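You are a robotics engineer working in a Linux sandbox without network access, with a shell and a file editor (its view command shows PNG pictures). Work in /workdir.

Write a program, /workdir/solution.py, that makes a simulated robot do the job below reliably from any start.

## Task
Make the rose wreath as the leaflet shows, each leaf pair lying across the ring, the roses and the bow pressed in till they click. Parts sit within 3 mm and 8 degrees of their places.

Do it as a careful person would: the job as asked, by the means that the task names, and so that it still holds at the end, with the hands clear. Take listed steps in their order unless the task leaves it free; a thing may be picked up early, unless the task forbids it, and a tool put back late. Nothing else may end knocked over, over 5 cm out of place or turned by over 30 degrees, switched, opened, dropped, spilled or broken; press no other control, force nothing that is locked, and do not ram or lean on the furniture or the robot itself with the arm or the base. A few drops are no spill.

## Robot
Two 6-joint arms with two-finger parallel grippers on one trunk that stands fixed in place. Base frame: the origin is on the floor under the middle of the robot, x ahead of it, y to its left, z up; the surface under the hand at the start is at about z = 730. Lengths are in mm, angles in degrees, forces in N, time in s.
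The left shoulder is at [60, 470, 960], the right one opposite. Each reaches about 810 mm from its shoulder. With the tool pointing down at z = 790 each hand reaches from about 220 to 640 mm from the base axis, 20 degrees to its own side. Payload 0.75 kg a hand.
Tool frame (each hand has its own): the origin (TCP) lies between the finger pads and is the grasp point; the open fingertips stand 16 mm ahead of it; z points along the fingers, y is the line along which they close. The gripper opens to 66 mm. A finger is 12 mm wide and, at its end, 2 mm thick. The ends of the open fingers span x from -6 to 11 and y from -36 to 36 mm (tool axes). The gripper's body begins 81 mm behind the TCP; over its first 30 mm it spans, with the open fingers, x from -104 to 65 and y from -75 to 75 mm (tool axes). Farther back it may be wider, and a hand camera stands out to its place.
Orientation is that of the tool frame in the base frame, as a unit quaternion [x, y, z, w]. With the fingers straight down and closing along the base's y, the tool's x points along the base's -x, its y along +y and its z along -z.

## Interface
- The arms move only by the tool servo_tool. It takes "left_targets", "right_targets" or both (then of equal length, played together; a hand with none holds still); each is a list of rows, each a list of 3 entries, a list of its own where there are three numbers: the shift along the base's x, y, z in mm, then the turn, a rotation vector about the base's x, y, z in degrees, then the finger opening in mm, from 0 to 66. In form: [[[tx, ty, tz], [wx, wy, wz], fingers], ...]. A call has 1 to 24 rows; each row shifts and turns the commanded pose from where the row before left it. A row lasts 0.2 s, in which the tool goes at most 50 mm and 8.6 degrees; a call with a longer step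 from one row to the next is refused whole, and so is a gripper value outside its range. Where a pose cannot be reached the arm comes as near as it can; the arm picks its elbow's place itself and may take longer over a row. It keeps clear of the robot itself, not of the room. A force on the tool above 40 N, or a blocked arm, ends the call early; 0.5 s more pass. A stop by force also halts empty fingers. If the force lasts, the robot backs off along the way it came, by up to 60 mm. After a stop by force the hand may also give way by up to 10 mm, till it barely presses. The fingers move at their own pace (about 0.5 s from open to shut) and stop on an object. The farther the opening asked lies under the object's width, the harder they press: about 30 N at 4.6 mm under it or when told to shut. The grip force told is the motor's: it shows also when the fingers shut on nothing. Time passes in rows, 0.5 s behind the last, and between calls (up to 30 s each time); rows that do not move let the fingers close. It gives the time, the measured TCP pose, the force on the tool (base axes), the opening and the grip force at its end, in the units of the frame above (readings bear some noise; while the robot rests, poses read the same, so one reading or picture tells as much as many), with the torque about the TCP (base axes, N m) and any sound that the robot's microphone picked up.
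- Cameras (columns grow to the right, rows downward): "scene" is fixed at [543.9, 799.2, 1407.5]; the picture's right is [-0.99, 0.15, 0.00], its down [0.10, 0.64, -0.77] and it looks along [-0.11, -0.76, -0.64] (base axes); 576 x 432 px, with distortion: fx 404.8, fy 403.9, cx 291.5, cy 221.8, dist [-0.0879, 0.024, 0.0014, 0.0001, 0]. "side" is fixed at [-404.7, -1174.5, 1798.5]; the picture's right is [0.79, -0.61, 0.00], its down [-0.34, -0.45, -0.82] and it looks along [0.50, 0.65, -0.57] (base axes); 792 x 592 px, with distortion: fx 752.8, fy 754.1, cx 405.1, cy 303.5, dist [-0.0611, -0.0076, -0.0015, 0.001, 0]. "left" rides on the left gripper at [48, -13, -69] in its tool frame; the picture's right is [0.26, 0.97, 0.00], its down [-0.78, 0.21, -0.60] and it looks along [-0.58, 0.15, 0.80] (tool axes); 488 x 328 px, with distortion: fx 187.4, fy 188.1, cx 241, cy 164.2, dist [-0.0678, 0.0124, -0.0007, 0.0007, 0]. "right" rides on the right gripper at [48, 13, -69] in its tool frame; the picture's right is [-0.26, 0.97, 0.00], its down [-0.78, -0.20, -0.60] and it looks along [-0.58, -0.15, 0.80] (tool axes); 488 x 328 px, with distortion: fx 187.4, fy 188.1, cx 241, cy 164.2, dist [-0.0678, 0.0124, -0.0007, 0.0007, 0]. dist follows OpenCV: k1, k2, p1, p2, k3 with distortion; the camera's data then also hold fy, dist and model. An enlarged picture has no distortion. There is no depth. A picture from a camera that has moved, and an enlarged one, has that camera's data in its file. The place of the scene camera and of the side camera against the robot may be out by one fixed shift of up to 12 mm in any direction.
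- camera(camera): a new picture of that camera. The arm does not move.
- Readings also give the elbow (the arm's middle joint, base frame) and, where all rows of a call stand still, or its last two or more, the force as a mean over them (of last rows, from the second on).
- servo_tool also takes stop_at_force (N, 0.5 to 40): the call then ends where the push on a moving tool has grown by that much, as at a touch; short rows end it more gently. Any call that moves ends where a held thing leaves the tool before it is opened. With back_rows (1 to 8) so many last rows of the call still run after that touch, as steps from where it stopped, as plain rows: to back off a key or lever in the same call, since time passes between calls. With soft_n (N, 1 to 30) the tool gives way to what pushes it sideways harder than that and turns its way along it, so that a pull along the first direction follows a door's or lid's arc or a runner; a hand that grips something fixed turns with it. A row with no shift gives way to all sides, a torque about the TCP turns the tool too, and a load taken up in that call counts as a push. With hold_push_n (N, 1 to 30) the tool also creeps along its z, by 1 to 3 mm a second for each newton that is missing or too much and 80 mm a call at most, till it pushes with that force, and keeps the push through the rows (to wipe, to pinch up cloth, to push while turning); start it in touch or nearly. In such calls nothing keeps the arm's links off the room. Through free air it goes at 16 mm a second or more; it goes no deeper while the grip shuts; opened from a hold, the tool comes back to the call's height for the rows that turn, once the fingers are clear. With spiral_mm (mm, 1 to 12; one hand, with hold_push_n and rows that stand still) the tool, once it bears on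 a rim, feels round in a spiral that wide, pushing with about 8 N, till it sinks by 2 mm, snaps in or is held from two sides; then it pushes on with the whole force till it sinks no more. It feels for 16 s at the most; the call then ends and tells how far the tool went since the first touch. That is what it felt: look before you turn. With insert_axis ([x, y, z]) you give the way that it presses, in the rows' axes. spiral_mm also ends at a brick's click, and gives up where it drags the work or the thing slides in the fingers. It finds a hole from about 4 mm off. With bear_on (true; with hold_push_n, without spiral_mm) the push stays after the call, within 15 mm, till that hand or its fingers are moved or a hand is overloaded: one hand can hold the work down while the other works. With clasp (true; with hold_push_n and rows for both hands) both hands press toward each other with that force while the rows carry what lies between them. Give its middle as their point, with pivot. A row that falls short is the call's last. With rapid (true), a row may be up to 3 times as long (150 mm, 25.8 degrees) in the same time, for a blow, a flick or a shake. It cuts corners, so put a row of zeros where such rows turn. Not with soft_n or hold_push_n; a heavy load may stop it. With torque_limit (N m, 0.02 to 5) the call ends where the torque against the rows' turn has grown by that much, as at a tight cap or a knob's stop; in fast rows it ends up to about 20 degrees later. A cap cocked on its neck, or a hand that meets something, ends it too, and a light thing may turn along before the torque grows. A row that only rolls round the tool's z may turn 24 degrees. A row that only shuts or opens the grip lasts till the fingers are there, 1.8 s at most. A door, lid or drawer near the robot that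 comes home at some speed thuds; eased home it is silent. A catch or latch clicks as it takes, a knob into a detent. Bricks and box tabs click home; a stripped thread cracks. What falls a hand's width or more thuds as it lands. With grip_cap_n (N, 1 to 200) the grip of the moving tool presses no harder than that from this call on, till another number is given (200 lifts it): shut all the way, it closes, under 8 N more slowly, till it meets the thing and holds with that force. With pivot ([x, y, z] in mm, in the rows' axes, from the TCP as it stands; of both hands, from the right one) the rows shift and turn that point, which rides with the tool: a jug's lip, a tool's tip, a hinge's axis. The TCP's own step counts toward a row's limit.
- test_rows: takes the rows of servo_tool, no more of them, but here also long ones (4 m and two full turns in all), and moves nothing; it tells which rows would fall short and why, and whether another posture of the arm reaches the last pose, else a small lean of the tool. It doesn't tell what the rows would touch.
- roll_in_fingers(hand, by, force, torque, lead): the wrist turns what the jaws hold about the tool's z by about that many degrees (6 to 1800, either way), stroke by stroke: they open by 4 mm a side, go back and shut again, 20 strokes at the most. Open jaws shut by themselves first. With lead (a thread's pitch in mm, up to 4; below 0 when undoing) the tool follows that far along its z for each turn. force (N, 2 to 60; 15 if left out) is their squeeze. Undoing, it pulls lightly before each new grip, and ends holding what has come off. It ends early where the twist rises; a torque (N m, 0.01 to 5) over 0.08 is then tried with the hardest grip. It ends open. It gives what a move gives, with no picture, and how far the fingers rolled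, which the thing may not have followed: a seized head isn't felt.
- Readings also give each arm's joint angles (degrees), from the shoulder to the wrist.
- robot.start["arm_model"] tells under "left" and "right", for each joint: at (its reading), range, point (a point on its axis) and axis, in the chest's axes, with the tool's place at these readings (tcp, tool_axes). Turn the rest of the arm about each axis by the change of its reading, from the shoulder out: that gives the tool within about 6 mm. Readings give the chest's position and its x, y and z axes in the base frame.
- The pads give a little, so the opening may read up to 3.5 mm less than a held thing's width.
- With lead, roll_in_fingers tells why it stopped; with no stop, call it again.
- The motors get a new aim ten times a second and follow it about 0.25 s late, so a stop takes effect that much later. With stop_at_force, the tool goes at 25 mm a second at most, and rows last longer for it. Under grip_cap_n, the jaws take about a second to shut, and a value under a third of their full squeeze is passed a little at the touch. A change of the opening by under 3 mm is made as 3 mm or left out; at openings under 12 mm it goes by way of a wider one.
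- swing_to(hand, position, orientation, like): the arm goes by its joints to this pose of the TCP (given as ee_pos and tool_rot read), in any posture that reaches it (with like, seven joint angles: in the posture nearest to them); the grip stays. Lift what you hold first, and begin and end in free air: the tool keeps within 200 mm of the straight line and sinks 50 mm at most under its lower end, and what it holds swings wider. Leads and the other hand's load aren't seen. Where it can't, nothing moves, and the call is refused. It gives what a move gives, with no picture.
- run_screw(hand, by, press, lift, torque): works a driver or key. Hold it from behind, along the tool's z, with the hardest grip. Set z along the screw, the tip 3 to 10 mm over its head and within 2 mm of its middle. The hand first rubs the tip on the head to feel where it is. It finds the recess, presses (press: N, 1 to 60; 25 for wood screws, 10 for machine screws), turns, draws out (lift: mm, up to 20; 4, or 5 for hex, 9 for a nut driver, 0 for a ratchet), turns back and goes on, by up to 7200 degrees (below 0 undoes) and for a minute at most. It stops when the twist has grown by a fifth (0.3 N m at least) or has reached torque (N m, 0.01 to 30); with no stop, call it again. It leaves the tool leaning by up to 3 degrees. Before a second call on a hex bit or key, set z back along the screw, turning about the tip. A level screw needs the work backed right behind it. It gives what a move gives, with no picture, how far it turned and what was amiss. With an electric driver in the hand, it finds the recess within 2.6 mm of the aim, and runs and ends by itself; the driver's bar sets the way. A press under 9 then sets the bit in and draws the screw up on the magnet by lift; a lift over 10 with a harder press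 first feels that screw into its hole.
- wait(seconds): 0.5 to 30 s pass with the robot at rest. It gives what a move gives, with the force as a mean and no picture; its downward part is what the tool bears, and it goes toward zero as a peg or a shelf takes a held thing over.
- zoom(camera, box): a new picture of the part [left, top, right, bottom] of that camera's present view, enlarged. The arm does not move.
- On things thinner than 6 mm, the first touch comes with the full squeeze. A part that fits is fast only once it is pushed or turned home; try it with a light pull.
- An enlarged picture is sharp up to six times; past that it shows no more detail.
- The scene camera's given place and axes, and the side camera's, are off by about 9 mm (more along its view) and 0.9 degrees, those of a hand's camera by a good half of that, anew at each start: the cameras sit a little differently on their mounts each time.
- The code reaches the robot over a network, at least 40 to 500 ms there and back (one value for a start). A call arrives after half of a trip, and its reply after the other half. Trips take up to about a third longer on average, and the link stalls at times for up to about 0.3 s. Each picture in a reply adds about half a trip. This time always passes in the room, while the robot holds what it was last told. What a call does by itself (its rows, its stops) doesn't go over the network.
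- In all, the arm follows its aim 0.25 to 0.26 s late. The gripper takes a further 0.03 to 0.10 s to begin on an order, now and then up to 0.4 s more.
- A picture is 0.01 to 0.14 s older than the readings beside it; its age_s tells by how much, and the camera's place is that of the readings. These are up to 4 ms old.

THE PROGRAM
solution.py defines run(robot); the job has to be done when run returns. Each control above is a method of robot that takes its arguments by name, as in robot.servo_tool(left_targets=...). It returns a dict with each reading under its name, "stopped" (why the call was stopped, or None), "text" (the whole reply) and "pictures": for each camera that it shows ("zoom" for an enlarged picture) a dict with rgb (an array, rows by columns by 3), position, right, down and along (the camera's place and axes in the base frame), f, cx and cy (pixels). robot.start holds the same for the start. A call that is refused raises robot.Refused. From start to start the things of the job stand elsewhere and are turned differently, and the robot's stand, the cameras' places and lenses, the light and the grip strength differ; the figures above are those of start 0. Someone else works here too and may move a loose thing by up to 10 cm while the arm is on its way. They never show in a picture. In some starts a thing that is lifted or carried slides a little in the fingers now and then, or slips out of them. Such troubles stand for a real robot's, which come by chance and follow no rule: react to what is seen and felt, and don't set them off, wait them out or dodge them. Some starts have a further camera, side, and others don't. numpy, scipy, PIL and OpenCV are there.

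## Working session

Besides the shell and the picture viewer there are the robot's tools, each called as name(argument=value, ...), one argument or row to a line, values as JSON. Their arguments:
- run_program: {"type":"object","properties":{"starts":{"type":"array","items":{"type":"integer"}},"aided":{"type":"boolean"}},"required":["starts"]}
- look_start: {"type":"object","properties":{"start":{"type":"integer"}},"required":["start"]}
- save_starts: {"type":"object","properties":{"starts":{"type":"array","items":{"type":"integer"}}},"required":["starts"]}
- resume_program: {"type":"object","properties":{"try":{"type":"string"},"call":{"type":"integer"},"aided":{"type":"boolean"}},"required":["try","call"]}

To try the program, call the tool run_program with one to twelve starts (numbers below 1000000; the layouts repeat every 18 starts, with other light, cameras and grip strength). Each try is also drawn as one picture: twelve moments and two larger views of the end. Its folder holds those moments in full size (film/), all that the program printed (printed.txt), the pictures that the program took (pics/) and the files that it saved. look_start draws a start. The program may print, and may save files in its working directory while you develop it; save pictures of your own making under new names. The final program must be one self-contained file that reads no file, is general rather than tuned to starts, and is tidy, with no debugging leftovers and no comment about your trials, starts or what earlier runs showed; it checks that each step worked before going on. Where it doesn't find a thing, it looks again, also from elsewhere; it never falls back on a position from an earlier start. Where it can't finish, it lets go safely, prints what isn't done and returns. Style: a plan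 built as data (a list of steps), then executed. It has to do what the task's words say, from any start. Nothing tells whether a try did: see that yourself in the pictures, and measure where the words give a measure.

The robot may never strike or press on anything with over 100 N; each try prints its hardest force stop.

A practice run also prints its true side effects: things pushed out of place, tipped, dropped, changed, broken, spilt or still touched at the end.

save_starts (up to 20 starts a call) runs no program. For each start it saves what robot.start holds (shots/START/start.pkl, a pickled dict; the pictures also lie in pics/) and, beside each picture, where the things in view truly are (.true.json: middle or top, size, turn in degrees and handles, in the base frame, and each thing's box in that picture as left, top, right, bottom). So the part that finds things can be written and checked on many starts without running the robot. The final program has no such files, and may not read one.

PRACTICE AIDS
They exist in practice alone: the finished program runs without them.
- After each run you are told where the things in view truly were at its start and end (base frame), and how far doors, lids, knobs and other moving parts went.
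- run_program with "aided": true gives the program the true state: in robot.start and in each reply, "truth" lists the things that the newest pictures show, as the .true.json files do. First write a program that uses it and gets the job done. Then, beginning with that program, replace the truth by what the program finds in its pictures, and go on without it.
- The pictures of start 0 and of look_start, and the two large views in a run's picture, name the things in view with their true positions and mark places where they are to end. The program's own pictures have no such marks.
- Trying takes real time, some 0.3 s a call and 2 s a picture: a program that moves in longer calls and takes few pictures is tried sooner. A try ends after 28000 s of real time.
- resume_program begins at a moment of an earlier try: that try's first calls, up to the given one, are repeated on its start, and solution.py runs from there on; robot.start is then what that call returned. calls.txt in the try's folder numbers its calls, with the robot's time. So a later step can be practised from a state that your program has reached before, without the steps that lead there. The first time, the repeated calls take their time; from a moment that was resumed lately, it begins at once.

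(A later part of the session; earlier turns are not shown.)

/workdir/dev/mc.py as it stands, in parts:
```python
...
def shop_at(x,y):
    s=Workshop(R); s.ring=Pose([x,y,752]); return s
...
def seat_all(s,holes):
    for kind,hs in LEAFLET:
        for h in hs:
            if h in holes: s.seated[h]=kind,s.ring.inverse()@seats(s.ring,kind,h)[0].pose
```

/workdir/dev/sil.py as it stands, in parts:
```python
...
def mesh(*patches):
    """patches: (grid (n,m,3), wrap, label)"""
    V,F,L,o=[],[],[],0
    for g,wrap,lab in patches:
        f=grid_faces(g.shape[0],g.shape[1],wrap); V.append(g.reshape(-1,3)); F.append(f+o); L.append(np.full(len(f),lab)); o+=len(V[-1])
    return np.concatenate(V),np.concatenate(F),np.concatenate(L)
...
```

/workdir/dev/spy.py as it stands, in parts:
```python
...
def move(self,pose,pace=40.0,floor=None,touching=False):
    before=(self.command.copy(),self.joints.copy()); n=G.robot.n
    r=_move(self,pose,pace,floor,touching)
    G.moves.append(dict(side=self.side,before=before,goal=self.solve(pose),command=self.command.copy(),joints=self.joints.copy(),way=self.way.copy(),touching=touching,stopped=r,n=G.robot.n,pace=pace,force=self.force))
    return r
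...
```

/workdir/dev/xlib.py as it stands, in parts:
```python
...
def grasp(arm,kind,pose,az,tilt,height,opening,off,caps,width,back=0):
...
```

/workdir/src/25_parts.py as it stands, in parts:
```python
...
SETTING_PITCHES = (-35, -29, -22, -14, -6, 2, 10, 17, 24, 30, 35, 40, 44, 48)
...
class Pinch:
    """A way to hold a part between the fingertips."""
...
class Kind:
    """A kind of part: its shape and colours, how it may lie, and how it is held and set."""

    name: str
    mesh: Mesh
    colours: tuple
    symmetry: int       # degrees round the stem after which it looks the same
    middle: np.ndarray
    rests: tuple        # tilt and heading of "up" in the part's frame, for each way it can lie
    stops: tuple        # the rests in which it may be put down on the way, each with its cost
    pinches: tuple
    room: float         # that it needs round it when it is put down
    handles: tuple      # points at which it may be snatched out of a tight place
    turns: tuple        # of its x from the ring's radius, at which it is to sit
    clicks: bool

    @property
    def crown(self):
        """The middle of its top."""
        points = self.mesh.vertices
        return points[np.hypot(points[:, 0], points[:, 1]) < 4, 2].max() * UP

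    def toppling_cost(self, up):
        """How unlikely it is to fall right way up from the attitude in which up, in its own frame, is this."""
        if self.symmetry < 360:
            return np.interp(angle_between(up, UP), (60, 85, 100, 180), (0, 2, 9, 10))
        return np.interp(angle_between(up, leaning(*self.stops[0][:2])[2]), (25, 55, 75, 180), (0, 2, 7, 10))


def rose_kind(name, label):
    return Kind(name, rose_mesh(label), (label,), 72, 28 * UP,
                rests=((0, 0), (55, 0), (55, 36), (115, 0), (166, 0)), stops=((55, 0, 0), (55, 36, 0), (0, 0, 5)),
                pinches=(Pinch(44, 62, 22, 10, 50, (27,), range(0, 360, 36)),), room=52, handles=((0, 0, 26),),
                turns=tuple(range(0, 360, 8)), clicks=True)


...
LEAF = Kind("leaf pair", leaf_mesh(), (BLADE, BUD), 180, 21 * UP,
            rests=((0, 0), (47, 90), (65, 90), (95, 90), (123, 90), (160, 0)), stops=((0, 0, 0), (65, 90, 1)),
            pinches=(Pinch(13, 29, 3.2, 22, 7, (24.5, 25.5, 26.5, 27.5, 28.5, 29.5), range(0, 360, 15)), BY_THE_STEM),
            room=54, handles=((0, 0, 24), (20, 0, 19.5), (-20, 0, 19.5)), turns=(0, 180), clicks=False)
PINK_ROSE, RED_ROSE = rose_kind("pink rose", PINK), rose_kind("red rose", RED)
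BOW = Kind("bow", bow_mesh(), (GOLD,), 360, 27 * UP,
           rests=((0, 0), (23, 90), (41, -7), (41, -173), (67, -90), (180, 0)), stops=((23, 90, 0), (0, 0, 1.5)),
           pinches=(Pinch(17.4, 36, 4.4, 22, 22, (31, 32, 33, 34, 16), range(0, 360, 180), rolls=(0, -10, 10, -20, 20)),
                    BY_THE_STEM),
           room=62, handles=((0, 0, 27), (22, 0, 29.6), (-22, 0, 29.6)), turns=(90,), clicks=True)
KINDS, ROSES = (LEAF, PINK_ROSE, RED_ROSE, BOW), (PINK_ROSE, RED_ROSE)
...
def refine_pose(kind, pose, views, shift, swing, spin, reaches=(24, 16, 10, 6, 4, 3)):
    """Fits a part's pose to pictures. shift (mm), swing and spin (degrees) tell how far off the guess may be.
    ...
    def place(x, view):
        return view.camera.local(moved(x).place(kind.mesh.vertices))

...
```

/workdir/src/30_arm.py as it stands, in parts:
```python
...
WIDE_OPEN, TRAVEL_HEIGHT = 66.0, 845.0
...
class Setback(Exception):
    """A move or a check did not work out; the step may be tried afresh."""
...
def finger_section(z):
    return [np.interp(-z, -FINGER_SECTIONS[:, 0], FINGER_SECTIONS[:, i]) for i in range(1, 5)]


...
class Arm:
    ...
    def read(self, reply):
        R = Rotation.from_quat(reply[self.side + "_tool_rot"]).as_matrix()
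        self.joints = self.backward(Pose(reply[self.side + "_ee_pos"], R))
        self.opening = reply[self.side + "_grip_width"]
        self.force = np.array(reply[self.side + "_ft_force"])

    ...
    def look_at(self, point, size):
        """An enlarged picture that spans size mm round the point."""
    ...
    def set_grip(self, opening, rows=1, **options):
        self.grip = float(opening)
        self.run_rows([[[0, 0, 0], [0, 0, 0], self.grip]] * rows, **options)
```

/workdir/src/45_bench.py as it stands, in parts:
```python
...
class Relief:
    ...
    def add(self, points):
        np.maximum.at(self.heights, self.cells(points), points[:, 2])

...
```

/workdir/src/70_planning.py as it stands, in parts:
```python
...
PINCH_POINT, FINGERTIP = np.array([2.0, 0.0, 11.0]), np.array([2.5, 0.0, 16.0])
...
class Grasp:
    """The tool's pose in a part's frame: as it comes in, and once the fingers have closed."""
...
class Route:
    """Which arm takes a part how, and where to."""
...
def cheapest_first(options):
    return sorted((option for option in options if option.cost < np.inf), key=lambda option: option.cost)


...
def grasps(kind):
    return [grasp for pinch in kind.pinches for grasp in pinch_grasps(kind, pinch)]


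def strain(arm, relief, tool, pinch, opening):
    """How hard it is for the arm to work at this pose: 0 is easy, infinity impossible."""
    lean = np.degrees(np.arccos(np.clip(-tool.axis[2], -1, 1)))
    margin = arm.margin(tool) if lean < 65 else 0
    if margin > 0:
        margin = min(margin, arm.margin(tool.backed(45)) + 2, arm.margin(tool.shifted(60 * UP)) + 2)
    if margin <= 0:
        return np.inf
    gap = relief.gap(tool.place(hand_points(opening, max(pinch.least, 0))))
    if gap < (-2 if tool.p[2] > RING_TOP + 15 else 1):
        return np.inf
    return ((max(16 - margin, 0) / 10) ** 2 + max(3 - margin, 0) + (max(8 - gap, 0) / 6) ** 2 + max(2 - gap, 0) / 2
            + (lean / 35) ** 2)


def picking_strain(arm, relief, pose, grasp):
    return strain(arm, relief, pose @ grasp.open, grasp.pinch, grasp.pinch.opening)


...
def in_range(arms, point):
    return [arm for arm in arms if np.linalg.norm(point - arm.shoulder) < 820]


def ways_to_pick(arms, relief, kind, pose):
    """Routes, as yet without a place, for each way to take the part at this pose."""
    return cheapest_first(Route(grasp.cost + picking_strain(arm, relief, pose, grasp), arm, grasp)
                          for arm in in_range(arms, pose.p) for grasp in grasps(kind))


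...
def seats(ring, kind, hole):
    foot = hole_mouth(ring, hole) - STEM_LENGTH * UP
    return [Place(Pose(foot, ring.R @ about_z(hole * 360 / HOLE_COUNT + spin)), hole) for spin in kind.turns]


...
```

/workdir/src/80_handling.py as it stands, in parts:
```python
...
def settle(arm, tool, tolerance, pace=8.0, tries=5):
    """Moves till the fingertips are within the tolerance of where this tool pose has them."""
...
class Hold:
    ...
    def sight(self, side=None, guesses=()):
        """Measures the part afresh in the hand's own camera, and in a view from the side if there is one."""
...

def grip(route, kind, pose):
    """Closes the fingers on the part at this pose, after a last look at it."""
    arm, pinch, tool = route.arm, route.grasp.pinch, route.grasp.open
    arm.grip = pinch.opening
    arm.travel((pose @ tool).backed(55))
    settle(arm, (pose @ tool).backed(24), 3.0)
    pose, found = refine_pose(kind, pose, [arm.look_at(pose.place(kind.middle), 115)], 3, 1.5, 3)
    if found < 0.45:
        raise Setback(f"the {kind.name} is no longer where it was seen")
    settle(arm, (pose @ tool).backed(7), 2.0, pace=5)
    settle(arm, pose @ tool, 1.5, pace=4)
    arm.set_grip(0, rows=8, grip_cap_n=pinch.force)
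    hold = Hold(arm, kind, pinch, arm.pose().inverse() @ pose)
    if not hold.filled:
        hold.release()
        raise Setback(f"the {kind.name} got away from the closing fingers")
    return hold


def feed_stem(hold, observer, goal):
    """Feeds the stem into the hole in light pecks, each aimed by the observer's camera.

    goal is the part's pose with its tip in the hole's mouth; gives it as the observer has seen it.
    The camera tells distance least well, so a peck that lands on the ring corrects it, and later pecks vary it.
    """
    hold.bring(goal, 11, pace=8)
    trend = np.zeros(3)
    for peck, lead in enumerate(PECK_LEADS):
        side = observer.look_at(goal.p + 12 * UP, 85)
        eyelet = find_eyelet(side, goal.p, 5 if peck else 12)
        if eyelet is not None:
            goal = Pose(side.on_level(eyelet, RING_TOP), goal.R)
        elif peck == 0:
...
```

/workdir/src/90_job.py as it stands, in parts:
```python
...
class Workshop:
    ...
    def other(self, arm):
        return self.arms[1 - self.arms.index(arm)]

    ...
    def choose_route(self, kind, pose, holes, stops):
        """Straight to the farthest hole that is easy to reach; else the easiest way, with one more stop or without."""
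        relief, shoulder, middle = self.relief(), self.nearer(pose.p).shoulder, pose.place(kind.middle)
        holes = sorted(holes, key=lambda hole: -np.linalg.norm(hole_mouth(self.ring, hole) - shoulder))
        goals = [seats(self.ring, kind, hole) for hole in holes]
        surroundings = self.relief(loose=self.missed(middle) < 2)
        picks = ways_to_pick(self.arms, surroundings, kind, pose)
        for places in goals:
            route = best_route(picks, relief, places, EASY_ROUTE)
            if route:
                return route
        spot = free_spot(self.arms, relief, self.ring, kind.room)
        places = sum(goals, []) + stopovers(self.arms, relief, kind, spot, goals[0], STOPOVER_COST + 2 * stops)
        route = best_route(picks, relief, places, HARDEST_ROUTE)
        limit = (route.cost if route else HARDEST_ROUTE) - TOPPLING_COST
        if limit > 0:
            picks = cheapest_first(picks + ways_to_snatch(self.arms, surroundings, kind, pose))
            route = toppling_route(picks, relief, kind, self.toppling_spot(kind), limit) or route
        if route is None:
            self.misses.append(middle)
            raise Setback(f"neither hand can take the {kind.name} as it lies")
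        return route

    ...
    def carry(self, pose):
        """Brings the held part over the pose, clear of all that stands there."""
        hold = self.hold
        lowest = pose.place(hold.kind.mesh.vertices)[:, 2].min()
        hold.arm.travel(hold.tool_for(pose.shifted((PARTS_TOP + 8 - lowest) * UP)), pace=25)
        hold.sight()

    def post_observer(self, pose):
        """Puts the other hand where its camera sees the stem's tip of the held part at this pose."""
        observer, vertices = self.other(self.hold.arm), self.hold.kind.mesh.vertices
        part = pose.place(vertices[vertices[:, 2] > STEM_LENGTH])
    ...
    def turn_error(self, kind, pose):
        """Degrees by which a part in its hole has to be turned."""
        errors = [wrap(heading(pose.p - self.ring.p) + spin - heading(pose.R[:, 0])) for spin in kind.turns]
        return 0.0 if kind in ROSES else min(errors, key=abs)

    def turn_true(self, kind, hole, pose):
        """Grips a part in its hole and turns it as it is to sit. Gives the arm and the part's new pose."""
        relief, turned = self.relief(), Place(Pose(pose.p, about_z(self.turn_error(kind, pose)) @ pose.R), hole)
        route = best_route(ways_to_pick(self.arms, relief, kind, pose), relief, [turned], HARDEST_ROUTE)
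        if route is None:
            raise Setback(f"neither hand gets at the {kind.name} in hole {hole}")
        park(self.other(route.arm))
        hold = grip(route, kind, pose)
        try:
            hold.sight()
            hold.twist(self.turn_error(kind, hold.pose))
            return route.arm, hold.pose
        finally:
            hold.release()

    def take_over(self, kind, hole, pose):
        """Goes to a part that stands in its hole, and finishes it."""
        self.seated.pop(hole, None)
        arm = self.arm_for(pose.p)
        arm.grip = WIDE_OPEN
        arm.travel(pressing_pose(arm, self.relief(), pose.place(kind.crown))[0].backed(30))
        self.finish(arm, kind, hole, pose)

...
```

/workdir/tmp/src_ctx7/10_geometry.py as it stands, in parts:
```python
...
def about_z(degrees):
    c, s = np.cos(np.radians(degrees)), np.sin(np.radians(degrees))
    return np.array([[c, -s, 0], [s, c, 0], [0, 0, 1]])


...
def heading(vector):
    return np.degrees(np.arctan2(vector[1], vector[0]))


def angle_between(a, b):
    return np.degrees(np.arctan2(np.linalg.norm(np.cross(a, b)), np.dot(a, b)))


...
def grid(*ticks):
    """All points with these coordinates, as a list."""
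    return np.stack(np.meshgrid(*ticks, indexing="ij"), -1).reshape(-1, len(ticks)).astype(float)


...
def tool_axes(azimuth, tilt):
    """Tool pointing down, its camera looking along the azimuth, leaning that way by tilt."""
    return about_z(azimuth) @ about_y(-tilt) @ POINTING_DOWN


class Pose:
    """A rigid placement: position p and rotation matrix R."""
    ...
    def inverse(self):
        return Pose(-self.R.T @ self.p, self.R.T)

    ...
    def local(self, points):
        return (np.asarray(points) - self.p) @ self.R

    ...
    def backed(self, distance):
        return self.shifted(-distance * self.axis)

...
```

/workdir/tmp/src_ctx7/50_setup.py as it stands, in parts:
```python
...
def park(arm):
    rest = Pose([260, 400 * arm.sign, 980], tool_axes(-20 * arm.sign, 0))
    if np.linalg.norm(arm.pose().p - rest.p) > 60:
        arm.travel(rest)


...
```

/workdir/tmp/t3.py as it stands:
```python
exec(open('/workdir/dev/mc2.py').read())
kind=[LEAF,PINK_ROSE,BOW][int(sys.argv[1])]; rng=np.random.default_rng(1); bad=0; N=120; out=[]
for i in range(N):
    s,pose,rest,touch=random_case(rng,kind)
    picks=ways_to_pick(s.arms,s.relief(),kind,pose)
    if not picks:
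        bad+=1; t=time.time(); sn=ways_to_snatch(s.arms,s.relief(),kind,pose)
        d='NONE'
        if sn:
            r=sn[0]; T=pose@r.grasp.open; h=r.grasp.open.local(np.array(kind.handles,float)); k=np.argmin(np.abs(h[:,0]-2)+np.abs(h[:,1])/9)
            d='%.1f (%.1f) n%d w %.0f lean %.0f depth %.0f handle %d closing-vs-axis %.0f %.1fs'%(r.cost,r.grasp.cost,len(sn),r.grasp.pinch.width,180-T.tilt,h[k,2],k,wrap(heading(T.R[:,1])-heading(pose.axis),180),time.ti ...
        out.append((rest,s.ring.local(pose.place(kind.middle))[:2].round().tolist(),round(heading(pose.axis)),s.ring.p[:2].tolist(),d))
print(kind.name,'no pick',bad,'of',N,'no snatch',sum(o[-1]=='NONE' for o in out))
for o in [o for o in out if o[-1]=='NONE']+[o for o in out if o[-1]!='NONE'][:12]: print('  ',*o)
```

```bash
cd /workdir; ls runs/033_start29/o35[0-9]* runs/033_start29/o84[0-9]*; awk '{n=$1; sub("#","",n); if(n+0>=815 && n+0<=847) f=1; if(n+0>847) exit} f{print}' runs/033_start29/log.txt | cut -c1-230 | sed -E 's/ +/ /g'; echo; awk '{n=$1; sub("#","",n); if(n+0>=975) f=1} f{print}' runs/033_start18/log.txt | cut -c1-200 | sed -E 's/ +/ /g' | grep -v bear
```

```text
runs/033_start29/o355_sight.jpg
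runs/033_start29/o842_sight.jpg
runs/033_start29/o847_ref.jpg
 #817 recognise 0.92 tip [500.5 490.3 729.7] c [501.4 490.7 749.1] yaw 31.4 tilt 0.6 TRUE red [499.8 490.4 750. ] yaw 28.0 tilt 0
 #817 route 0.00 left hole 3 spin -36 pitch 2 h 27.0 roll 0 picklean 1 margins 31 20 [427. 137.9 739. ] tilt 0 w 44 
 #820 settle 3.0 calls 1 [-0.1 -0.1 -0.3]
 #821 refine 0.89 d [-0.1 -0.3 -0.2] tip [500.5 490.2 729.5] c [501.4 490.4 748.9] yaw 31.8 tilt 0.6 TRUE red [499.8 490.4 750. ] yaw 28.0 tilt 0
 #823 settle 2.0 calls 2 [-0.5 -1.3 -0.8]
 #824 settle 1.5 calls 1 [-0.8 -0.3 0.3]
 #828 sight f 0.85 0.85 g 30.7 sq 0.02 dheld [-2.9 3.4 0.9] [-2. -1.1 0.1] off [0. 0. 0.] tip [502.8 494.2 788.2] c [503.3 493.8 807.6] yaw 31.8 tilt 2.5 TRUE red [501.8 493.4 808. ] yaw 29.0 tilt 3
 #832 sight f 0.40 0.42 0.48 0.55 0.43 0.65 g 24.4 sq -0.06 dheld [-23. -1.3 -14.3] [ 1.8 -54.2 13.4] off [0. 0. 0.] tip [405.3 141.9 803.9] c [419.8 136.5 815.7] yaw -152.7 tilt 54.5 TRUE red [424.8 130.4 816. ] yaw -167.0 
 #832 lookout [-184.1 -241. 134.2] margin 7
 #836 bring 11 rel [-14.4 3.2 7.1]
 #837 eyelet moved [ 1.9 -1.1 0. ]
 #838 sight f 0.41 0.42 0.46 0.43 0.43 0.40 g 34.0 sq -0.06 dheld [ 0.4 -2.1 -4. ] [ 1. -4.4 5. ] off [-0.4 -0.1 -0.4] rel [-19.2 6.9 10.6] rot [ 4.7 9. -3.8] F [ 2.1 -2.4 -2. ] [415.8 136.4 785. ] yaw -152.0 tilt 61
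 #839 bring 6 rel [-1.8 -5.7 2.8]
 #840 bring -4.5 rel [-2.3 -0.2 -4.8]
 #842 sight f 0.45 0.47 0.41 0.43 0.43 0.48 g 34.0 sq -0.07 dheld [ 0.2 -1.1 -0.3] [ 1.7 -0.1 1.6] off [-2.8 0.3 -3.8] rel [-4.8 2. -7.2] rot [ 0.8 0.7 -0.9] F [ 1. -1.7 2.3] [430.8 132.4 772. ] yaw -144.0 tilt 71
 #843 twist 0.0 sink 2.3 [423.4 140.7 741.8] F [ 0.5 -0.6 2.6]
 #847 refine 0.41 d [-10.9 -3.1 2.1] tip [422.2 132.7 744.9] c [420.4 132.9 764.3] yaw -163.4 tilt 3.3 TRUE red [426.8 127.4 764. ] yaw -170.0 tilt 57

 #975 bring -4.5 rel [-0.5 0.2 -5.5]
 #977 sight f 0.70 g 17.6 sq -0.01 dheld [ 0.2 0.1 -0. ] [-0.2 0.3 -0.2] off [ 0.1 -0.3 -0.2] rel [-0.8 0.6 -4.7] rot [-0.4 -0.4 -0. ] F [-1.3 2.2 1.2] [347.8 11.1 765. ] yaw -90.0 tilt 0
 #978 twist 0.0 sink 4.8 [360. 12.4 740.9] F [-0.8 1. 1.1]
 #982 refine 0.85 d [-1.1 2.2 1.3] tip [361. 13. 740.5] c [347.3 13.1 757.9] yaw -89.9 tilt 0.5 TRUE ribb [347.8 13.1 758. ] yaw -90.0 tilt 0
 #988 settle 3.0 calls 5 [-1.4 1.4 0.5]
 #989 refine 0.81 d [0.3 0.2 0.8] tip [360.7 13.3 741.4] c [347.5 13.3 759.1] yaw -89.8 tilt 1.0 TRUE ribb [347.8 13.1 758. ] yaw -90.0 tilt 0
 #991 settle 1.5 calls 2 [-0.6 0.1 -0.7]
 # 996 stopped: | heard: snap
 #999 PRESS True left lean 0 TRUE ribb [347.8 13.1 757. ] yaw -90.0 tilt 0
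 #1000 refine 0.79 d [ 0.3 -0. -0.5] tip [360.7 13.1 740. ] c [347.4 13.1 757.7] yaw -89.9 tilt 1.1 TRUE ribb [347.8 13.1 757. ] yaw -90.0 tilt 0
check the wreath after the bow
 #1004 refine 0.88 d [-2.5 0.5 -0. ] tip [522.6 -66.7 739. ] c [522.6 -66.6 755.5] yaw 128.5 tilt 0.2 TRUE leaf [522.8 -66.9 755. ] yaw -52.0 tilt 0
 #1004 refine 0.88 d [-2.5 0.4 -0. ] tip [522.6 -66.6 739. ] c [522.6 -66.6 755.5] yaw 128.6 tilt 0.1 TRUE leaf [522.8 -66.9 755. ] yaw -52.0 tilt 0
 #1004 refine 0.88 d [-2.5 0.4 -0. ] tip [522.6 -66.7 739. ] c [522.6 -66.6 755.5] yaw 128.4 tilt 0.3 TRUE leaf [522.8 -66.9 755. ] yaw -52.0 tilt 0
 #1005 refine 0.92 d [-2.2 0.9 0.1] tip [438.6 -85.4 739.1] c [438.4 -85.5 755.6] yaw -103.0 tilt 0.6 TRUE leaf [438.8 -85.9 755. ] yaw -103.0 tilt 0
 #1005 refine 0.92 d [-2.2 0.9 0.1] tip [438.6 -85.4 739.1] c [438.4 -85.4 755.6] yaw -102.9 tilt 0.7 TRUE leaf [438.8 -85.9 755. ] yaw -103.0 tilt 0
 #1005 refine 0.92 d [-2.2 0.9 0.2] tip [438.5 -85.5 739.2] c [438.4 -85.5 755.7] yaw -103.0 tilt 0.6 TRUE leaf [438.8 -85.9 755. ] yaw -103.0 tilt 0
 #1006 refine 0.92 d [-1.7 1.3 0.2] tip [371. -30.9 739.2] c [371. -31. 755.7] yaw 25.1 tilt 0.2 TRUE leaf [370.8 -30.9 755. ] yaw 25.0 tilt 0
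 #1006 refine 0.92 d [-1.7 1.3 0.3] tip [371. -31. 739.3] c [371. -31. 755.8] yaw 25.2 tilt 0.2 TRUE leaf [370.8 -30.9 755. ] yaw 25.0 tilt 0
 #1006 refine 0.92 d [-1.6 1.3 0.2] tip [371.1 -30.9 739.2] c [371. -30.9 755.7] yaw 25.1 tilt 0.3 TRUE leaf [370.8 -30.9 755. ] yaw 25.0 tilt 0
 #1007 refine 0.85 d [-1.5 -0.2 -0.2] tip [551.6 -32.2 738.8] c [550.8 -32.9 758.3] yaw -140.6 tilt 0.7 TRUE pink [551.8 -32.9 759. ] yaw 0.0 tilt 0
 #1007 refine 0.82 d [-1.6 -0.2 -0.1] tip [551.5 -32.3 738.9] c [550.8 -33. 758.3] yaw -138.2 tilt 0.7 TRUE pink [551.8 -32.9 759. ] yaw 0.0 tilt 0
 #1007 refine 0.84 d [-1.5 -0.1 -0.2] tip [551.6 -32.2 738.8] c [550.8 -32.8 758.2] yaw -142.6 tilt 0.7 TRUE pink [551.8 -32.9 759. ] yaw 0.0 tilt 0
 #1008 refine 0.87 d [-2.1 1.5 0.2] tip [398.6 -65.4 739.2] c [398.2 -64.8 758.7] yaw 102.5 tilt 0.7 TRUE pink [398.8 -64.9 759. ] yaw 28.0 tilt 0
 #1008 refine 0.87 d [-2.1 1.5 0.3] tip [398.6 -65.3 739.3] c [398.2 -64.7 758.8] yaw 103.4 tilt 0.9 TRUE pink [398.8 -64.9 759. ] yaw 28.0 tilt 0
 #1008 refine 0.87 d [-2.1 1.5 0.3] tip [398.7 -65.4 739.3] c [398.3 -64.8 758.8] yaw 101.7 tilt 0.8 TRUE pink [398.8 -64.9 759. ] yaw 28.0 tilt 0
 #1009 refine 0.89 d [-2.4 0.4 -0.1] tip [482.5 -85.9 738.9] c [482.1 -85.3 758.4] yaw 122.9 tilt 0.2 TRUE red [481.8 -85.9 759. ] yaw -167.0 tilt 0
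 #1009 refine 0.89 d [-2.5 0.4 0. ] tip [482.5 -85.8 739. ] c [482.1 -85.3 758.5] yaw 123.4 tilt 0.5 TRUE red [481.8 -85.9 759. ] yaw -167.0 tilt 0
 #1009 refine 0.89 d [-2.4 0.4 -0.1] tip [482.6 -85.9 738.9] c [482.2 -85.3 758.4] yaw 121.8 tilt 0.2 TRUE red [481.8 -85.9 759. ] yaw -167.0 tilt 0
 #1012 refine 0.88 d [-0.6 -0.4 -0.1] tip [562.3 10.8 738.9] c [562.2 10.7 755.4] yaw 0.5 tilt 0.3 TRUE leaf [561.8 11.1 755. ] yaw -180.0 tilt 0
 #1012 refine 0.89 d [-0.6 -0.4 -0.1] tip [562.3 10.8 738.9] c [562.2 10.7 755.4] yaw 0.6 tilt 0.3 TRUE leaf [561.8 11.1 755. ] yaw -180.0 tilt 0
 #1012 refine 0.89 d [-0.7 -0.4 -0. ] tip [562.2 10.8 739. ] c [562.1 10.8 755.5] yaw 0.5 tilt 0.3 TRUE leaf [561.8 11.1 755. ] yaw -180.0 tilt 0
 #1013 refine 0.92 d [-0.7 1.2 0.1] tip [439.9 109.8 739.1] c [439.8 109.8 755.6] yaw 103.7 tilt 0.2 TRUE leaf [439.8 110.1 755. ] yaw -76.0 tilt 0
 #1013 refine 0.93 d [-0.7 1.2 0.1] tip [439.9 109.9 739.1] c [439.8 109.8 755.6] yaw 103.7 tilt 0.3 TRUE leaf [439.8 110.1 755. ] yaw -76.0 tilt 0
 #1013 refine 0.92 d [-0.7 1.2 0. ] tip [439.9 109.8 739. ] c [439.9 109.8 755.5] yaw 103.6 tilt 0.3 TRUE leaf [439.8 110.1 755. ] yaw -76.0 tilt 0
 #1014 refine 0.91 d [-0.5 1.9 -0.1] tip [372.2 56.4 738.9] c [372.2 56.4 755.4] yaw 154.6 tilt 0.3 TRUE leaf [371.8 56.1 755. ] yaw 154.0 tilt 0
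 #1014 refine 0.91 d [-0.5 1.9 -0.1] tip [372.2 56.4 738.9] c [372.2 56.4 755.4] yaw 154.6 tilt 0.3 TRUE leaf [371.8 56.1 755. ] yaw 154.0 tilt 0
 #1014 refine 0.91 d [-0.5 1.8 -0.1] tip [372.2 56.4 738.9] c [372.2 56.4 755.4] yaw 154.5 tilt 0.3 TRUE leaf [371.8 56.1 755. ] yaw 154.0 tilt 0
 #1015 refine 0.84 d [ 0.1 0.4 -0.1] tip [525.3 90. 738.9] c [525.2 89.8 755.4] yaw 40.3 tilt 0.7 TRUE leaf [524.8 90.1 755. ] yaw 40.0 tilt 0
 #1015 refine 0.83 d [ 0.1 0.4 -0.1] tip [525.2 90. 738.9] c [525.2 89.8 755.4] yaw 40.4 tilt 0.8 TRUE leaf [524.8 90.1 755. ] yaw 40.0 tilt 0
 #1015 refine 0.84 d [ 0.1 0.5 -0. ] tip [525.2 90. 739. ] c [525.2 89.8 755.5] yaw 40.4 tilt 0.7 TRUE leaf [524.8 90.1 755. ] yaw 40.0 tilt 0
 #1016 refine 0.88 d [-0.4 -0.2 0. ] tip [552.3 54.1 739. ] c [553.2 54.1 758.5] yaw -7.4 tilt 0.6 TRUE pink [551.8 55.1 759. ] yaw 63.0 tilt 0
 #1016 refine 0.86 d [-0.6 -0.2 0.2] tip [552.1 54.2 739.2] c [553. 54.2 758.6] yaw -4.9 tilt 0.4 TRUE pink [551.8 55.1 759. ] yaw 63.0 tilt 0
 #1016 refine 0.87 d [-0.5 -0.2 0.1] tip [552.1 54. 739.1] c [553.1 54.1 758.6] yaw -9.1 tilt 0.9 TRUE pink [551.8 55.1 759. ] yaw 63.0 tilt 0
 #1017 refine 0.89 d [-0.4 1.7 0.4] tip [400.2 90.6 739.4] c [399.7 90.2 758.8] yaw -118.2 tilt 0.9 TRUE pink [399.8 91.1 759. ] yaw 167.0 tilt 0
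 #1017 refine 0.89 d [-0.4 1.7 0.4] tip [400.3 90.7 739.4] c [399.7 90.2 758.8] yaw -117.9 tilt 0.8 TRUE pink [399.8 91.1 759. ] yaw 167.0 tilt 0
 #1017 refine 0.88 d [-0.4 1.7 0.3] tip [400.3 90.7 739.3] c [399.7 90.2 758.8] yaw -119.0 tilt 0.8 TRUE pink [399.8 91.1 759. ] yaw 167.0 tilt 0
 #1018 refine 0.90 d [-0. 0.6 0.2] tip [484.7 109.4 739.2] c [484.1 109.5 758.7] yaw 161.4 tilt 0.8 TRUE red [484.8 109.1 759. ] yaw 87.0 tilt 0
 #1018 refine 0.90 d [-0.1 0.6 0.3] tip [484.6 109.6 739.3] c [484.1 109.6 758.8] yaw 162.2 tilt 1.0 TRUE red [484.8 109.1 759. ] yaw 87.0 tilt 0
 #1018 refine 0.89 d [-0. 0.6 0.2] tip [484.6 109.3 739.2] c [484.1 109.5 758.7] yaw 160.3 tilt 0.7 TRUE red [484.8 109.1 759. ] yaw 87.0 tilt 0
 #1019 refine 0.75 d [-1.3 1.8 0.1] tip [361.2 12.8 739.1] c [347.8 12.8 756.7] yaw -89.8 tilt 0.6 TRUE ribb [347.8 13.1 757. ] yaw -90.0 tilt 0
 #1019 refine 0.74 d [-1.3 1.8 0.1] tip [361.2 12.8 739.1] c [347.8 12.8 756.7] yaw -89.8 tilt 0.7 TRUE ribb [347.8 13.1 757. ] yaw -90.0 tilt 0
 #1019 refine 0.75 d [-1.4 1.8 0. ] tip [361. 12.6 739. ] c [347.7 12.8 756.7] yaw -90.0 tilt 1.0 TRUE ribb [347.8 13.1 757. ] yaw -90.0 tilt 0
 #1022 refine 0.82 d [-0.7 0.1 0.3] tip [524.5 89.9 739.2] c [524.5 89.8 755.7] yaw 40.2 tilt 0.4 TRUE leaf [524.8 90.1 755. ] yaw 40.0 tilt 0
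 #1026 settle 3.0 calls 2 [0.1 0.1 0.3]
 #1027 refine 0.78 d [ 0.1 0.6 -0.2] tip [524.4 90.5 739. ] c [524.6 90.4 755.5] yaw 39.8 tilt 0.7 TRUE leaf [524.8 90.1 755. ] yaw 40.0 tilt 0
 #1028 settle 2.0 calls 1 [-1.9 0.4 -0.3]
 #1032 settle 1.5 calls 4 [ 0.9 -0.2 0.3]
 #1034 sight f 0.50 0.52 0.49 0.15 0.46 0.50 g 6.3 sq -0.04 dheld [-0.8 -0.5 4.2] [ 4.5 3.4 -1.4] off [0. 0. 0.] tip [525.8 89. 736.7] c [527.6 89. 753.1] yaw 40.0 tilt 6.4 TRUE leaf [525.8 90
 #1036 twist 11.1 sink 0.0 [525.3 88.9 735. ] F [ 6.5 -4.7 -0.7]
 #1040 refine 0.80 d [-2.4 0.6 4. ] tip [524.6 90.1 738.9] c [525.1 90.1 755.4] yaw 51.0 tilt 2.0 TRUE leaf [525.8 90.1 755. ] yaw 52.0 tilt 0
 #1044 refine 0.88 d [-1.9 0.5 0.2] tip [523.2 -66.7 739.2] c [523.2 -66.6 755.7] yaw 128.5 tilt 0.2 TRUE leaf [522.8 -66.9 755. ] yaw -52.0 tilt 0
 #1044 refine 0.88 d [-1.9 0.4 0.2] tip [523.2 -66.6 739.2] c [523.2 -66.6 755.7] yaw 128.7 tilt 0.0 TRUE leaf [522.8 -66.9 755. ] yaw -52.0 tilt 0
 #1044 refine 0.88 d [-1.9 0.5 0.2] tip [523.2 -66.7 739.2] c [523.2 -66.6 755.7] yaw 128.4 tilt 0.3 TRUE leaf [522.8 -66.9 755. ] yaw -52.0 tilt 0
 #1045 refine 0.92 d [-1.7 1. 0.1] tip [438.9 -85.3 739.1] c [438.8 -85.4 755.6] yaw -103.0 tilt 0.4 TRUE leaf [438.8 -85.9 755. ] yaw -103.0 tilt 0
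 #1045 refine 0.92 d [-1.8 1. 0.1] tip [438.9 -85.3 739.1] c [438.8 -85.4 755.6] yaw -102.9 tilt 0.5 TRUE leaf [438.8 -85.9 755. ] yaw -103.0 tilt 0
 #1045 refine 0.92 d [-1.7 1. 0.1] tip [438.9 -85.3 739.1] c [438.8 -85.4 755.6] yaw -103.0 tilt 0.3 TRUE leaf [438.8 -85.9 755. ] yaw -103.0 tilt 0
 #1046 refine 0.92 d [-1.2 1.4 0.2] tip [371.4 -30.9 739.2] c [371.4 -30.8 755.7] yaw 25.2 tilt 0.1 TRUE leaf [371.8 -30.9 755. ] yaw 25.0 tilt 0
 #1046 refine 0.92 d [-1.2 1.4 0.2] tip [371.4 -30.9 739.2] c [371.4 -30.9 755.7] yaw 25.2 tilt 0.3 TRUE leaf [371.8 -30.9 755. ] yaw 25.0 tilt 0
 #1046 refine 0.92 d [-1.2 1.4 0.2] tip [371.4 -30.8 739.2] c [371.4 -30.8 755.7] yaw 25.1 tilt 0.0 TRUE leaf [371.8 -30.9 755. ] yaw 25.0 tilt 0
 #1047 refine 0.85 d [-1.1 -0.2 -0.1] tip [552.1 -32.2 738.9] c [551.3 -32.9 758.3] yaw -140.5 tilt 0.9 TRUE pink [551.8 -32.9 759. ] yaw 0.0 tilt 0
 #1047 refine 0.82 d [-1.1 -0.2 -0.1] tip [552. -32.1 738.9] c [551.2 -32.9 758.4] yaw -137.8 tilt 0.9 TRUE pink [551.8 -32.9 759. ] yaw 0.0 tilt 0
 #1047 refine 0.85 d [-1. -0.2 -0.2] tip [552.1 -32.2 738.8] c [551.3 -32.9 758.2] yaw -142.4 tilt 0.7 TRUE pink [551.8 -32.9 759. ] yaw 0.0 tilt 0
 #1048 refine 0.88 d [-1.7 1.5 0.3] tip [399. -65.3 739.3] c [398.6 -64.7 758.8] yaw 102.8 tilt 0.7 TRUE pink [398.8 -64.9 759. ] yaw 28.0 tilt 0
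 #1048 refine 0.88 d [-1.7 1.5 0.3] tip [398.9 -65.3 739.3] c [398.6 -64.7 758.8] yaw 103.4 tilt 0.7 TRUE pink [398.8 -64.9 759. ] yaw 28.0 tilt 0
 #1048 refine 0.88 d [-1.7 1.6 0.3] tip [399. -65.3 739.3] c [398.6 -64.7 758.8] yaw 101.9 tilt 0.6 TRUE pink [398.8 -64.9 759. ] yaw 28.0 tilt 0
 #1049 refine 0.89 d [-1.9 0.5 -0. ] tip [483.2 -85.7 739. ] c [482.7 -85.2 758.4] yaw 122.2 tilt 0.3 TRUE red [482.8 -85.9 759. ] yaw -167.0 tilt 0
 #1049 refine 0.89 d [-1.9 0.5 0. ] tip [483.2 -85.8 739. ] c [482.7 -85.2 758.5] yaw 122.9 tilt 0.4 TRUE red [482.8 -85.9 759. ] yaw -167.0 tilt 0
 #1049 refine 0.89 d [-1.9 0.5 0. ] tip [483.1 -85.8 739. ] c [482.7 -85.2 758.5] yaw 121.3 tilt 0.3 TRUE red [482.8 -85.9 759. ] yaw -167.0 tilt 0
 #1052 refine 0.92 d [-0.3 -0.3 -0.1] tip [562.5 10.9 738.9] c [562.5 10.9 755.4] yaw 0.4 tilt 0.2 TRUE leaf [561.8 11.1 755. ] yaw -180.0 tilt 0
 #1052 refine 0.92 d [-0.3 -0.3 -0.1] tip [562.5 10.9 738.9] c [562.5 10.9 755.4] yaw 0.5 tilt 0.3 TRUE leaf [561.8 11.1 755. ] yaw -180.0 tilt 0
 #1052 refine 0.92 d [-0.3 -0.2 -0.1] tip [562.4 11. 738.9] c [562.4 10.9 755.4] yaw 0.3 tilt 0.2 TRUE leaf [561.8 11.1 755. ] yaw -180.0 tilt 0
 #1053 refine 0.93 d [-0.1 1.6 0. ] tip [440.5 110.2 739. ] c [440.4 110.2 755.5] yaw 103.5 tilt 0.2 TRUE leaf [440.8 110.1 755. ] yaw -76.0 tilt 0
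 #1053 refine 0.93 d [-0.1 1.6 0.1] tip [440.5 110.2 739.1] c [440.4 110.2 755.6] yaw 103.6 tilt 0.2 TRUE leaf [440.8 110.1 755. ] yaw -76.0 tilt 0
 #1053 refine 0.93 d [-0.1 1.6 0. ] tip [440.5 110.1 739. ] c [440.4 110.2 755.5] yaw 103.5 tilt 0.2 TRUE leaf [440.8 110.1 755. ] yaw -76.0 tilt 0
 #1054 refine 0.90 d [-0.2 2.3 -0. ] tip [372.5 56.8 739. ] c [372.5 56.8 755.5] yaw 154.4 tilt 0.1 TRUE leaf [372.8 56.1 755. ] yaw 154.0 tilt 0
 #1054 refine 0.90 d [-0.2 2.3 -0. ] tip [372.5 56.8 739. ] c [372.5 56.8 755.5] yaw 154.5 tilt 0.2 TRUE leaf [372.8 56.1 755. ] yaw 154.0 tilt 0
 #1054 refine 0.90 d [-0.2 2.3 -0. ] tip [372.5 56.9 739. ] c [372.5 56.8 755.5] yaw 154.4 tilt 0.1 TRUE leaf [372.8 56.1 755. ] yaw 154.0 tilt 0
 #1055 refine 0.87 d [-0.2 0. 0.1] tip [552.5 54.3 739.1] c [553.4 54.4 758.6] yaw -6.9 tilt 0.4 TRUE pink [552.8 55.1 759. ] yaw 63.0 tilt 0
 #1055 refine 0.85 d [-0.2 -0. 0.1] tip [552.6 54.4 739.1] c [553.4 54.4 758.5] yaw -4.9 tilt 0.2 TRUE pink [552.8 55.1 759. ] yaw 63.0 tilt 0
 #1055 refine 0.86 d [-0.1 0. 0.1] tip [552.5 54.2 739.1] c [553.5 54.3 758.5] yaw -8.6 tilt 0.8 TRUE pink [552.8 55.1 759. ] yaw 63.0 tilt 0
 #1056 refine 0.88 d [-0. 2. 0.5] tip [400.7 91. 739.5] c [400.1 90.5 758.9] yaw -118.5 tilt 0.9 TRUE pink [399.8 91.1 759. ] yaw 167.0 tilt 0
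 #1056 refine 0.87 d [-0.1 2. 0.4] tip [400.7 91.1 739.4] c [400.1 90.5 758.9] yaw -117.5 tilt 1.0 TRUE pink [399.8 91.1 759. ] yaw 167.0 tilt 0
 #1056 refine 0.88 d [0. 2. 0.4] tip [400.6 91.1 739.4] c [400.1 90.5 758.9] yaw -119.1 tilt 0.6 TRUE pink [399.8 91.1 759. ] yaw 167.0 tilt 0
 #1057 refine 0.90 d [0.5 0.9 0.2] tip [485.2 109.9 739.2] c [484.7 109.9 758.7] yaw 161.5 tilt 0.9 TRUE red [485.8 110.1 759. ] yaw 87.0 tilt 0
 #1057 refine 0.90 d [0.5 0.9 0.2] tip [485.2 109.9 739.2] c [484.6 109.9 758.7] yaw 162.3 tilt 1.0 TRUE red [485.8 110.1 759. ] yaw 87.0 tilt 0
 #1057 refine 0.90 d [0.4 0.9 0.3] tip [485.1 109.8 739.3] c [484.6 109.9 758.8] yaw 160.7 tilt 0.8 TRUE red [485.8 110.1 759. ] yaw 87.0 tilt 0
 #1058 refine 0.76 d [-1.2 2.4 0.2] tip [361. 13.3 739.2] c [347.8 13.5 756.9] yaw -90.2 tilt 1.3 TRUE ribb [347.8 13.1 757. ] yaw -90.0 tilt 0
 #1058 refine 0.75 d [-1.1 2.3 0.1] tip [361.2 13.3 739.1] c [347.9 13.4 756.8] yaw -90.1 tilt 1.0 TRUE ribb [347.8 13.1 757. ] yaw -90.0 tilt 0
 #1058 refine 0.76 d [-1.2 2.4 0.2] tip [361. 13.3 739.3] c [347.8 13.5 757. ] yaw -90.1 tilt 1.2 TRUE ribb [347.8 13.1 757. ] yaw -90.0 tilt 0
 #1059 refine 0.83 d [ 0.3 0.7 -0.1] tip [525.4 90.1 738.9] c [525.4 90. 755.4] yaw 52.2 tilt 0.5 TRUE leaf [525.8 90.1 755. ] yaw 52.0 tilt 0
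 #1059 refine 0.83 d [ 0.3 0.7 -0.1] tip [525.4 90.2 738.9] c [525.4 90. 755.4] yaw 52.3 tilt 0.6 TRUE leaf [525.8 90.1 755. ] yaw 52.0 tilt 0
 #1059 refine 0.83 d [ 0.3 0.7 -0. ] tip [525.3 90.1 739. ] c [525.4 90. 755.5] yaw 52.1 tilt 0.4 TRUE leaf [525.8 90.1 755. ] yaw 52.0 tilt 0
take the hands clear
the wreath is made
END calls 1060 robot time 1744.5 real 1049 cpu 95
```

View /workdir/runs/033_start29/o355_sight.jpg

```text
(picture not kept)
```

```bash
cd /workdir; mkdir -p tmp/src_ctx8a; cp src/*.py tmp/src_ctx8a/; python3 - <<'EOF'
import re
def sub(path, old, new):
    s=open(path).read(); assert s.count(old)==1,(path,old,s.count(old)); open(path,'w').write(s.replace(old,new))
P='src/25_parts.py'
sub(P,'''    turns: tuple        # of its x from the ring's radius, at which it is to sit
''','''    wings: tuple        # points at which it may be pushed round in its hole
    turns: tuple        # of its x from the ring's radius, at which it is to sit
''')
sub(P,'''                turns=tuple(range(0, 360, 8)), clicks=True)''','''                wings=(), turns=tuple(range(0, 360, 8)), clicks=True)''')
sub(P,'''(-20, 0, 19.5)), turns=(0, 180), clicks=False)''','''(-20, 0, 19.5)), wings=((27, 0, 20.5), (-27, 0, 20.5)),
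            turns=(0, 180), clicks=False)''')
sub(P,'''(-22, 0, 29.6)), turns=(90,), clicks=True)''','''(-22, 0, 29.6)), wings=((24, 0, 31), (-24, 0, 31)),
           turns=(90,), clicks=True)''')
P='src/70_planning.py'
sub(P,'''def strain(arm, relief, tool, pinch, opening):''','''def clearing_opening(kind, tool):
    """The least opening at which the fingers are clear of a part; tool is the hand's pose in the part's frame."""
    x, y, z = tool.local(kind.mesh.surface).T
    x0, x1, inner, _ = finger_section(z)
    return 2 * np.max(np.abs(y) - inner, where=(z < 16) & (x0 < x) & (x < x1), initial=0)


def straddles(kind, degrees):
    """Grasps astride a blade or loop and a little to one side, so that one closing finger turns the part by degrees."""
    options = []
    for wing in kind.wings:
        beside = np.add(wing, [0, 3 * np.sign(degrees * wing[0]), 0])
        for half, spin, pitch in grid((0, 180), range(-45, 46, 15), SETTING_PITCHES):
            R = tool_axes(half + spin, pitch)
            after = Pose(beside - R @ PINCH_POINT, R)
            before = Pose(R=about_z(degrees)) @ after
            narrow, wide = clearing_opening(kind, after), clearing_opening(kind, before)
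            lever = (wide - narrow) / 2 / np.radians(abs(degrees))
            if lever > 12 and wide + 9 < WIDE_OPEN:
                pinch = Pinch(round(narrow), round(wide + 9), round(narrow), 0)
                options.append(Grasp((spin / 30) ** 2 + max(20 - lever, 0) / 4, pinch, before, after))
    return options


def strain(arm, relief, tool, pinch, opening):''')
sub(P,'''def ways_to_pick(arms, relief, kind, pose):
    """Routes, as yet without a place, for each way to take the part at this pose."""
    return cheapest_first(Route(grasp.cost + picking_strain(arm, relief, pose, grasp), arm, grasp)
                          for arm in in_range(arms, pose.p) for grasp in grasps(kind))''','''def ways_to_pick(arms, relief, pose, choices):
    """Routes, as yet without a place, for those of the grasps that an arm can make on the part at this pose."""
    return cheapest_first(Route(grasp.cost + picking_strain(arm, relief, pose, grasp), arm, grasp)
                          for arm in in_range(arms, pose.p) for grasp in choices)''')
P='src/80_handling.py'
sub(P,'''def grip(route, kind, pose):
    """Closes the fingers on the part at this pose, after a last look at it."""
    arm, pinch, tool = route.arm, route.grasp.pinch, route.grasp.open
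    arm.grip = pinch.opening
''','''def approach(route, kind, pose):
    """Brings the open fingers round the part at this pose, with a last look on the way. Gives its pose as seen then."""
    arm, tool = route.arm, route.grasp.open
    arm.grip = route.grasp.pinch.opening
''')
sub(P,'''    settle(arm, pose @ tool, 1.5, pace=4)
    arm.set_grip(0, rows=8, grip_cap_n=pinch.force)
''','''    settle(arm, pose @ tool, 1.5, pace=4)
    return pose


def push_round(route, kind, pose, degrees):
    """Turns a part in its hole with one finger, which is closed just so far. Gives the pose that it should then have."""
    arm, goal = route.arm, heading(pose.R[:, 0]) + degrees
    pose = approach(route, kind, pose)
    pose, _ = refine_pose(kind, pose, [arm.look_at(pose.place(kind.middle), 115)], (2, 2, 1), 1, 3)
    pose = Pose(pose.p, about_z(goal - heading(pose.R[:, 0])) @ pose.R)
    arm.set_grip(np.clip(clearing_opening(kind, pose.inverse() @ arm.pose()), 14, arm.grip), rows=2)
    arm.set_grip(route.grasp.pinch.opening)
    arm.move(arm.pose().backed(32), pace=6)
    return pose


def grip(route, kind, pose):
    """Closes the fingers on the part at this pose."""
    arm, pinch = route.arm, route.grasp.pinch
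    pose = approach(route, kind, pose)
    arm.set_grip(0, rows=8, grip_cap_n=pinch.force)
''')
P='src/90_job.py'
sub(P,'''ways_to_pick(self.arms, surroundings, kind, pose)
        for places''','''ways_to_pick(self.arms, surroundings, pose, grasps(kind))
        for places''')
s=open(P).read()
a=s.index('    def turn_true'); b=s.index('    def take_over')
s=s[:a]+'''    def turn_true(self, kind, hole, pose):
        """Pushes a part round in its hole, toward how it is to sit. Gives the arm and the part's new pose."""
        relief = self.relief()
        for most in (25, 12, 6):
            degrees = np.clip(self.turn_error(kind, pose), -most, most)
            for route in ways_to_pick(self.arms, relief, pose, straddles(kind, degrees)):
                park(self.other(route.arm))
                return route.arm, push_round(route, kind, pose, degrees)
        raise Setback(f"neither hand gets at the {kind.name} in hole {hole}")

'''+s[b:]
open(P,'w').write(s)
sub(P,'''        hold.sight()

    def post_observer''','''        hold.sight()
        if hold.pose.R[:, 2] @ pose.axis < np.cos(np.radians(18)):
            raise Setback(f"the {hold.kind.name} has slid in the fingers")

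    def post_observer''')
sub(P,"hold.pose.R[:, 2] @ pose.axis < np.cos(np.radians(18))","angle_between(hold.pose.axis, pose.axis) > 18")
EOF
sed -i 's/ways_to_pick(s.arms,s.relief(),kind,pose)/ways_to_pick(s.arms,s.relief(),pose,grasps(kind))/' tmp/t3.py
cat > tmp/t4.py <<'EOF'
exec(open('/workdir/dev/mc.py').read())
for full in (0,1):
 for xy in ((469,0),(419,-50),(519,-50),(519,100),(419,100),(519,50),(469,-100)):
  s=shop_at(*xy); line=''
  for kind,hole in [(LEAF,h) for h in range(0,14,2)]+[(BOW,7)]:
    s.seated={}; seat_all(s,[h for h in range(14) if h!=hole and (full or h%2==0 or kind is BOW)]); relief=s.relief(); cs=[]
    for deg in (6,-6,20,-20):
        p=seats(s.ring,kind,hole)[0].pose; p=Pose(p.p,about_z(-deg)@p.R)
        r=ways_to_pick(s.arms,relief,p,straddles(kind,deg))
        cs.append('%.0f'%r[0].cost if r else 'X')
    line+=' h%d:'%hole+'/'.join(cs)
  print(full,xy,line)
EOF
time python3 tmp/t4.py
```

```text
0 (469, 0)  h0:4/4/4/4 h2:4/4/3/4 h4:0/0/0/0 h6:0/0/0/0 h8:0/0/0/0 h10:0/0/0/0 h12:4/4/4/3 h7:0/0/0/0
0 (419, -50)  h0:1/2/1/1 h2:2/2/1/2 h4:0/0/0/0 h6:0/0/0/0 h8:0/0/0/0 h10:0/0/0/0 h12:0/0/0/0 h7:0/0/0/0
0 (519, -50)  h0:4/5/4/5 h2:3/3/3/4 h4:1/1/0/1 h6:1/1/0/0 h8:0/0/0/0 h10:0/0/0/0 h12:6/5/5/5 h7:0/0/0/0
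0 (519, 100)  h0:2/2/2/2 h2:3/2/3/2 h4:0/0/0/0 h6:0/0/0/0 h8:0/0/0/0 h10:1/1/1/1 h12:2/2/2/2 h7:0/0/0/0
0 (419, 100)  h0:1/1/1/1 h2:0/0/0/0 h4:0/0/0/0 h6:0/0/0/0 h8:0/0/0/0 h10:0/0/0/0 h12:1/1/1/1 h7:0/0/0/0
0 (519, 50)  h0:5/4/5/4 h2:5/6/5/5 h4:0/0/0/0 h6:0/0/0/0 h8:1/1/0/0 h10:1/1/1/0 h12:3/3/4/3 h7:0/0/0/0
0 (469, -100)  h0:1/2/1/1 h2:2/2/1/2 h4:1/1/0/1 h6:0/0/0/0 h8:0/0/0/0 h10:0/0/0/0 h12:0/0/0/0 h7:0/0/0/0
1 (469, 0)  h0:X/X/X/X h2:8/6/7/X h4:0/0/0/0 h6:2/1/2/1 h8:1/2/1/2 h10:0/0/0/0 h12:6/8/X/7 h7:0/0/0/0
1 (419, -50)  h0:4/3/4/X h2:3/4/3/4 h4:0/0/0/0 h6:2/1/3/2 h8:1/3/2/3 h10:0/0/0/0 h12:0/0/0/0 h7:0/0/0/0
1 (519, -50)  h0:X/X/X/X h2:X/X/X/X h4:1/1/0/1 h6:2/1/2/1 h8:1/2/1/2 h10:0/0/0/0 h12:X/9/X/X h7:0/0/0/0
1 (519, 100)  h0:X/X/X/X h2:4/6/5/X h4:0/0/0/0 h6:2/1/2/1 h8:1/2/1/2 h10:1/1/1/1 h12:X/X/X/X h7:0/0/0/0
1 (419, 100)  h0:1/1/1/1 h2:0/0/0/0 h4:0/0/0/0 h6:3/1/3/2 h8:1/2/2/3 h10:0/0/0/0 h12:2/2/6/6 h7:0/0/0/0
1 (519, 50)  h0:X/X/X/X h2:9/X/X/X h4:0/0/0/0 h6:2/1/2/1 h8:1/2/1/2 h10:1/1/1/0 h12:X/X/X/X h7:0/0/0/0
1 (469, -100)  h0:4/4/4/X h2:X/8/X/X h4:1/1/0/1 h6:2/1/2/1 h8:1/2/1/2 h10:0/0/0/0 h12:0/0/1/0 h7:0/0/0/0
real	3m4.843s
user	3m3.367s
sys	0m0.995s
```

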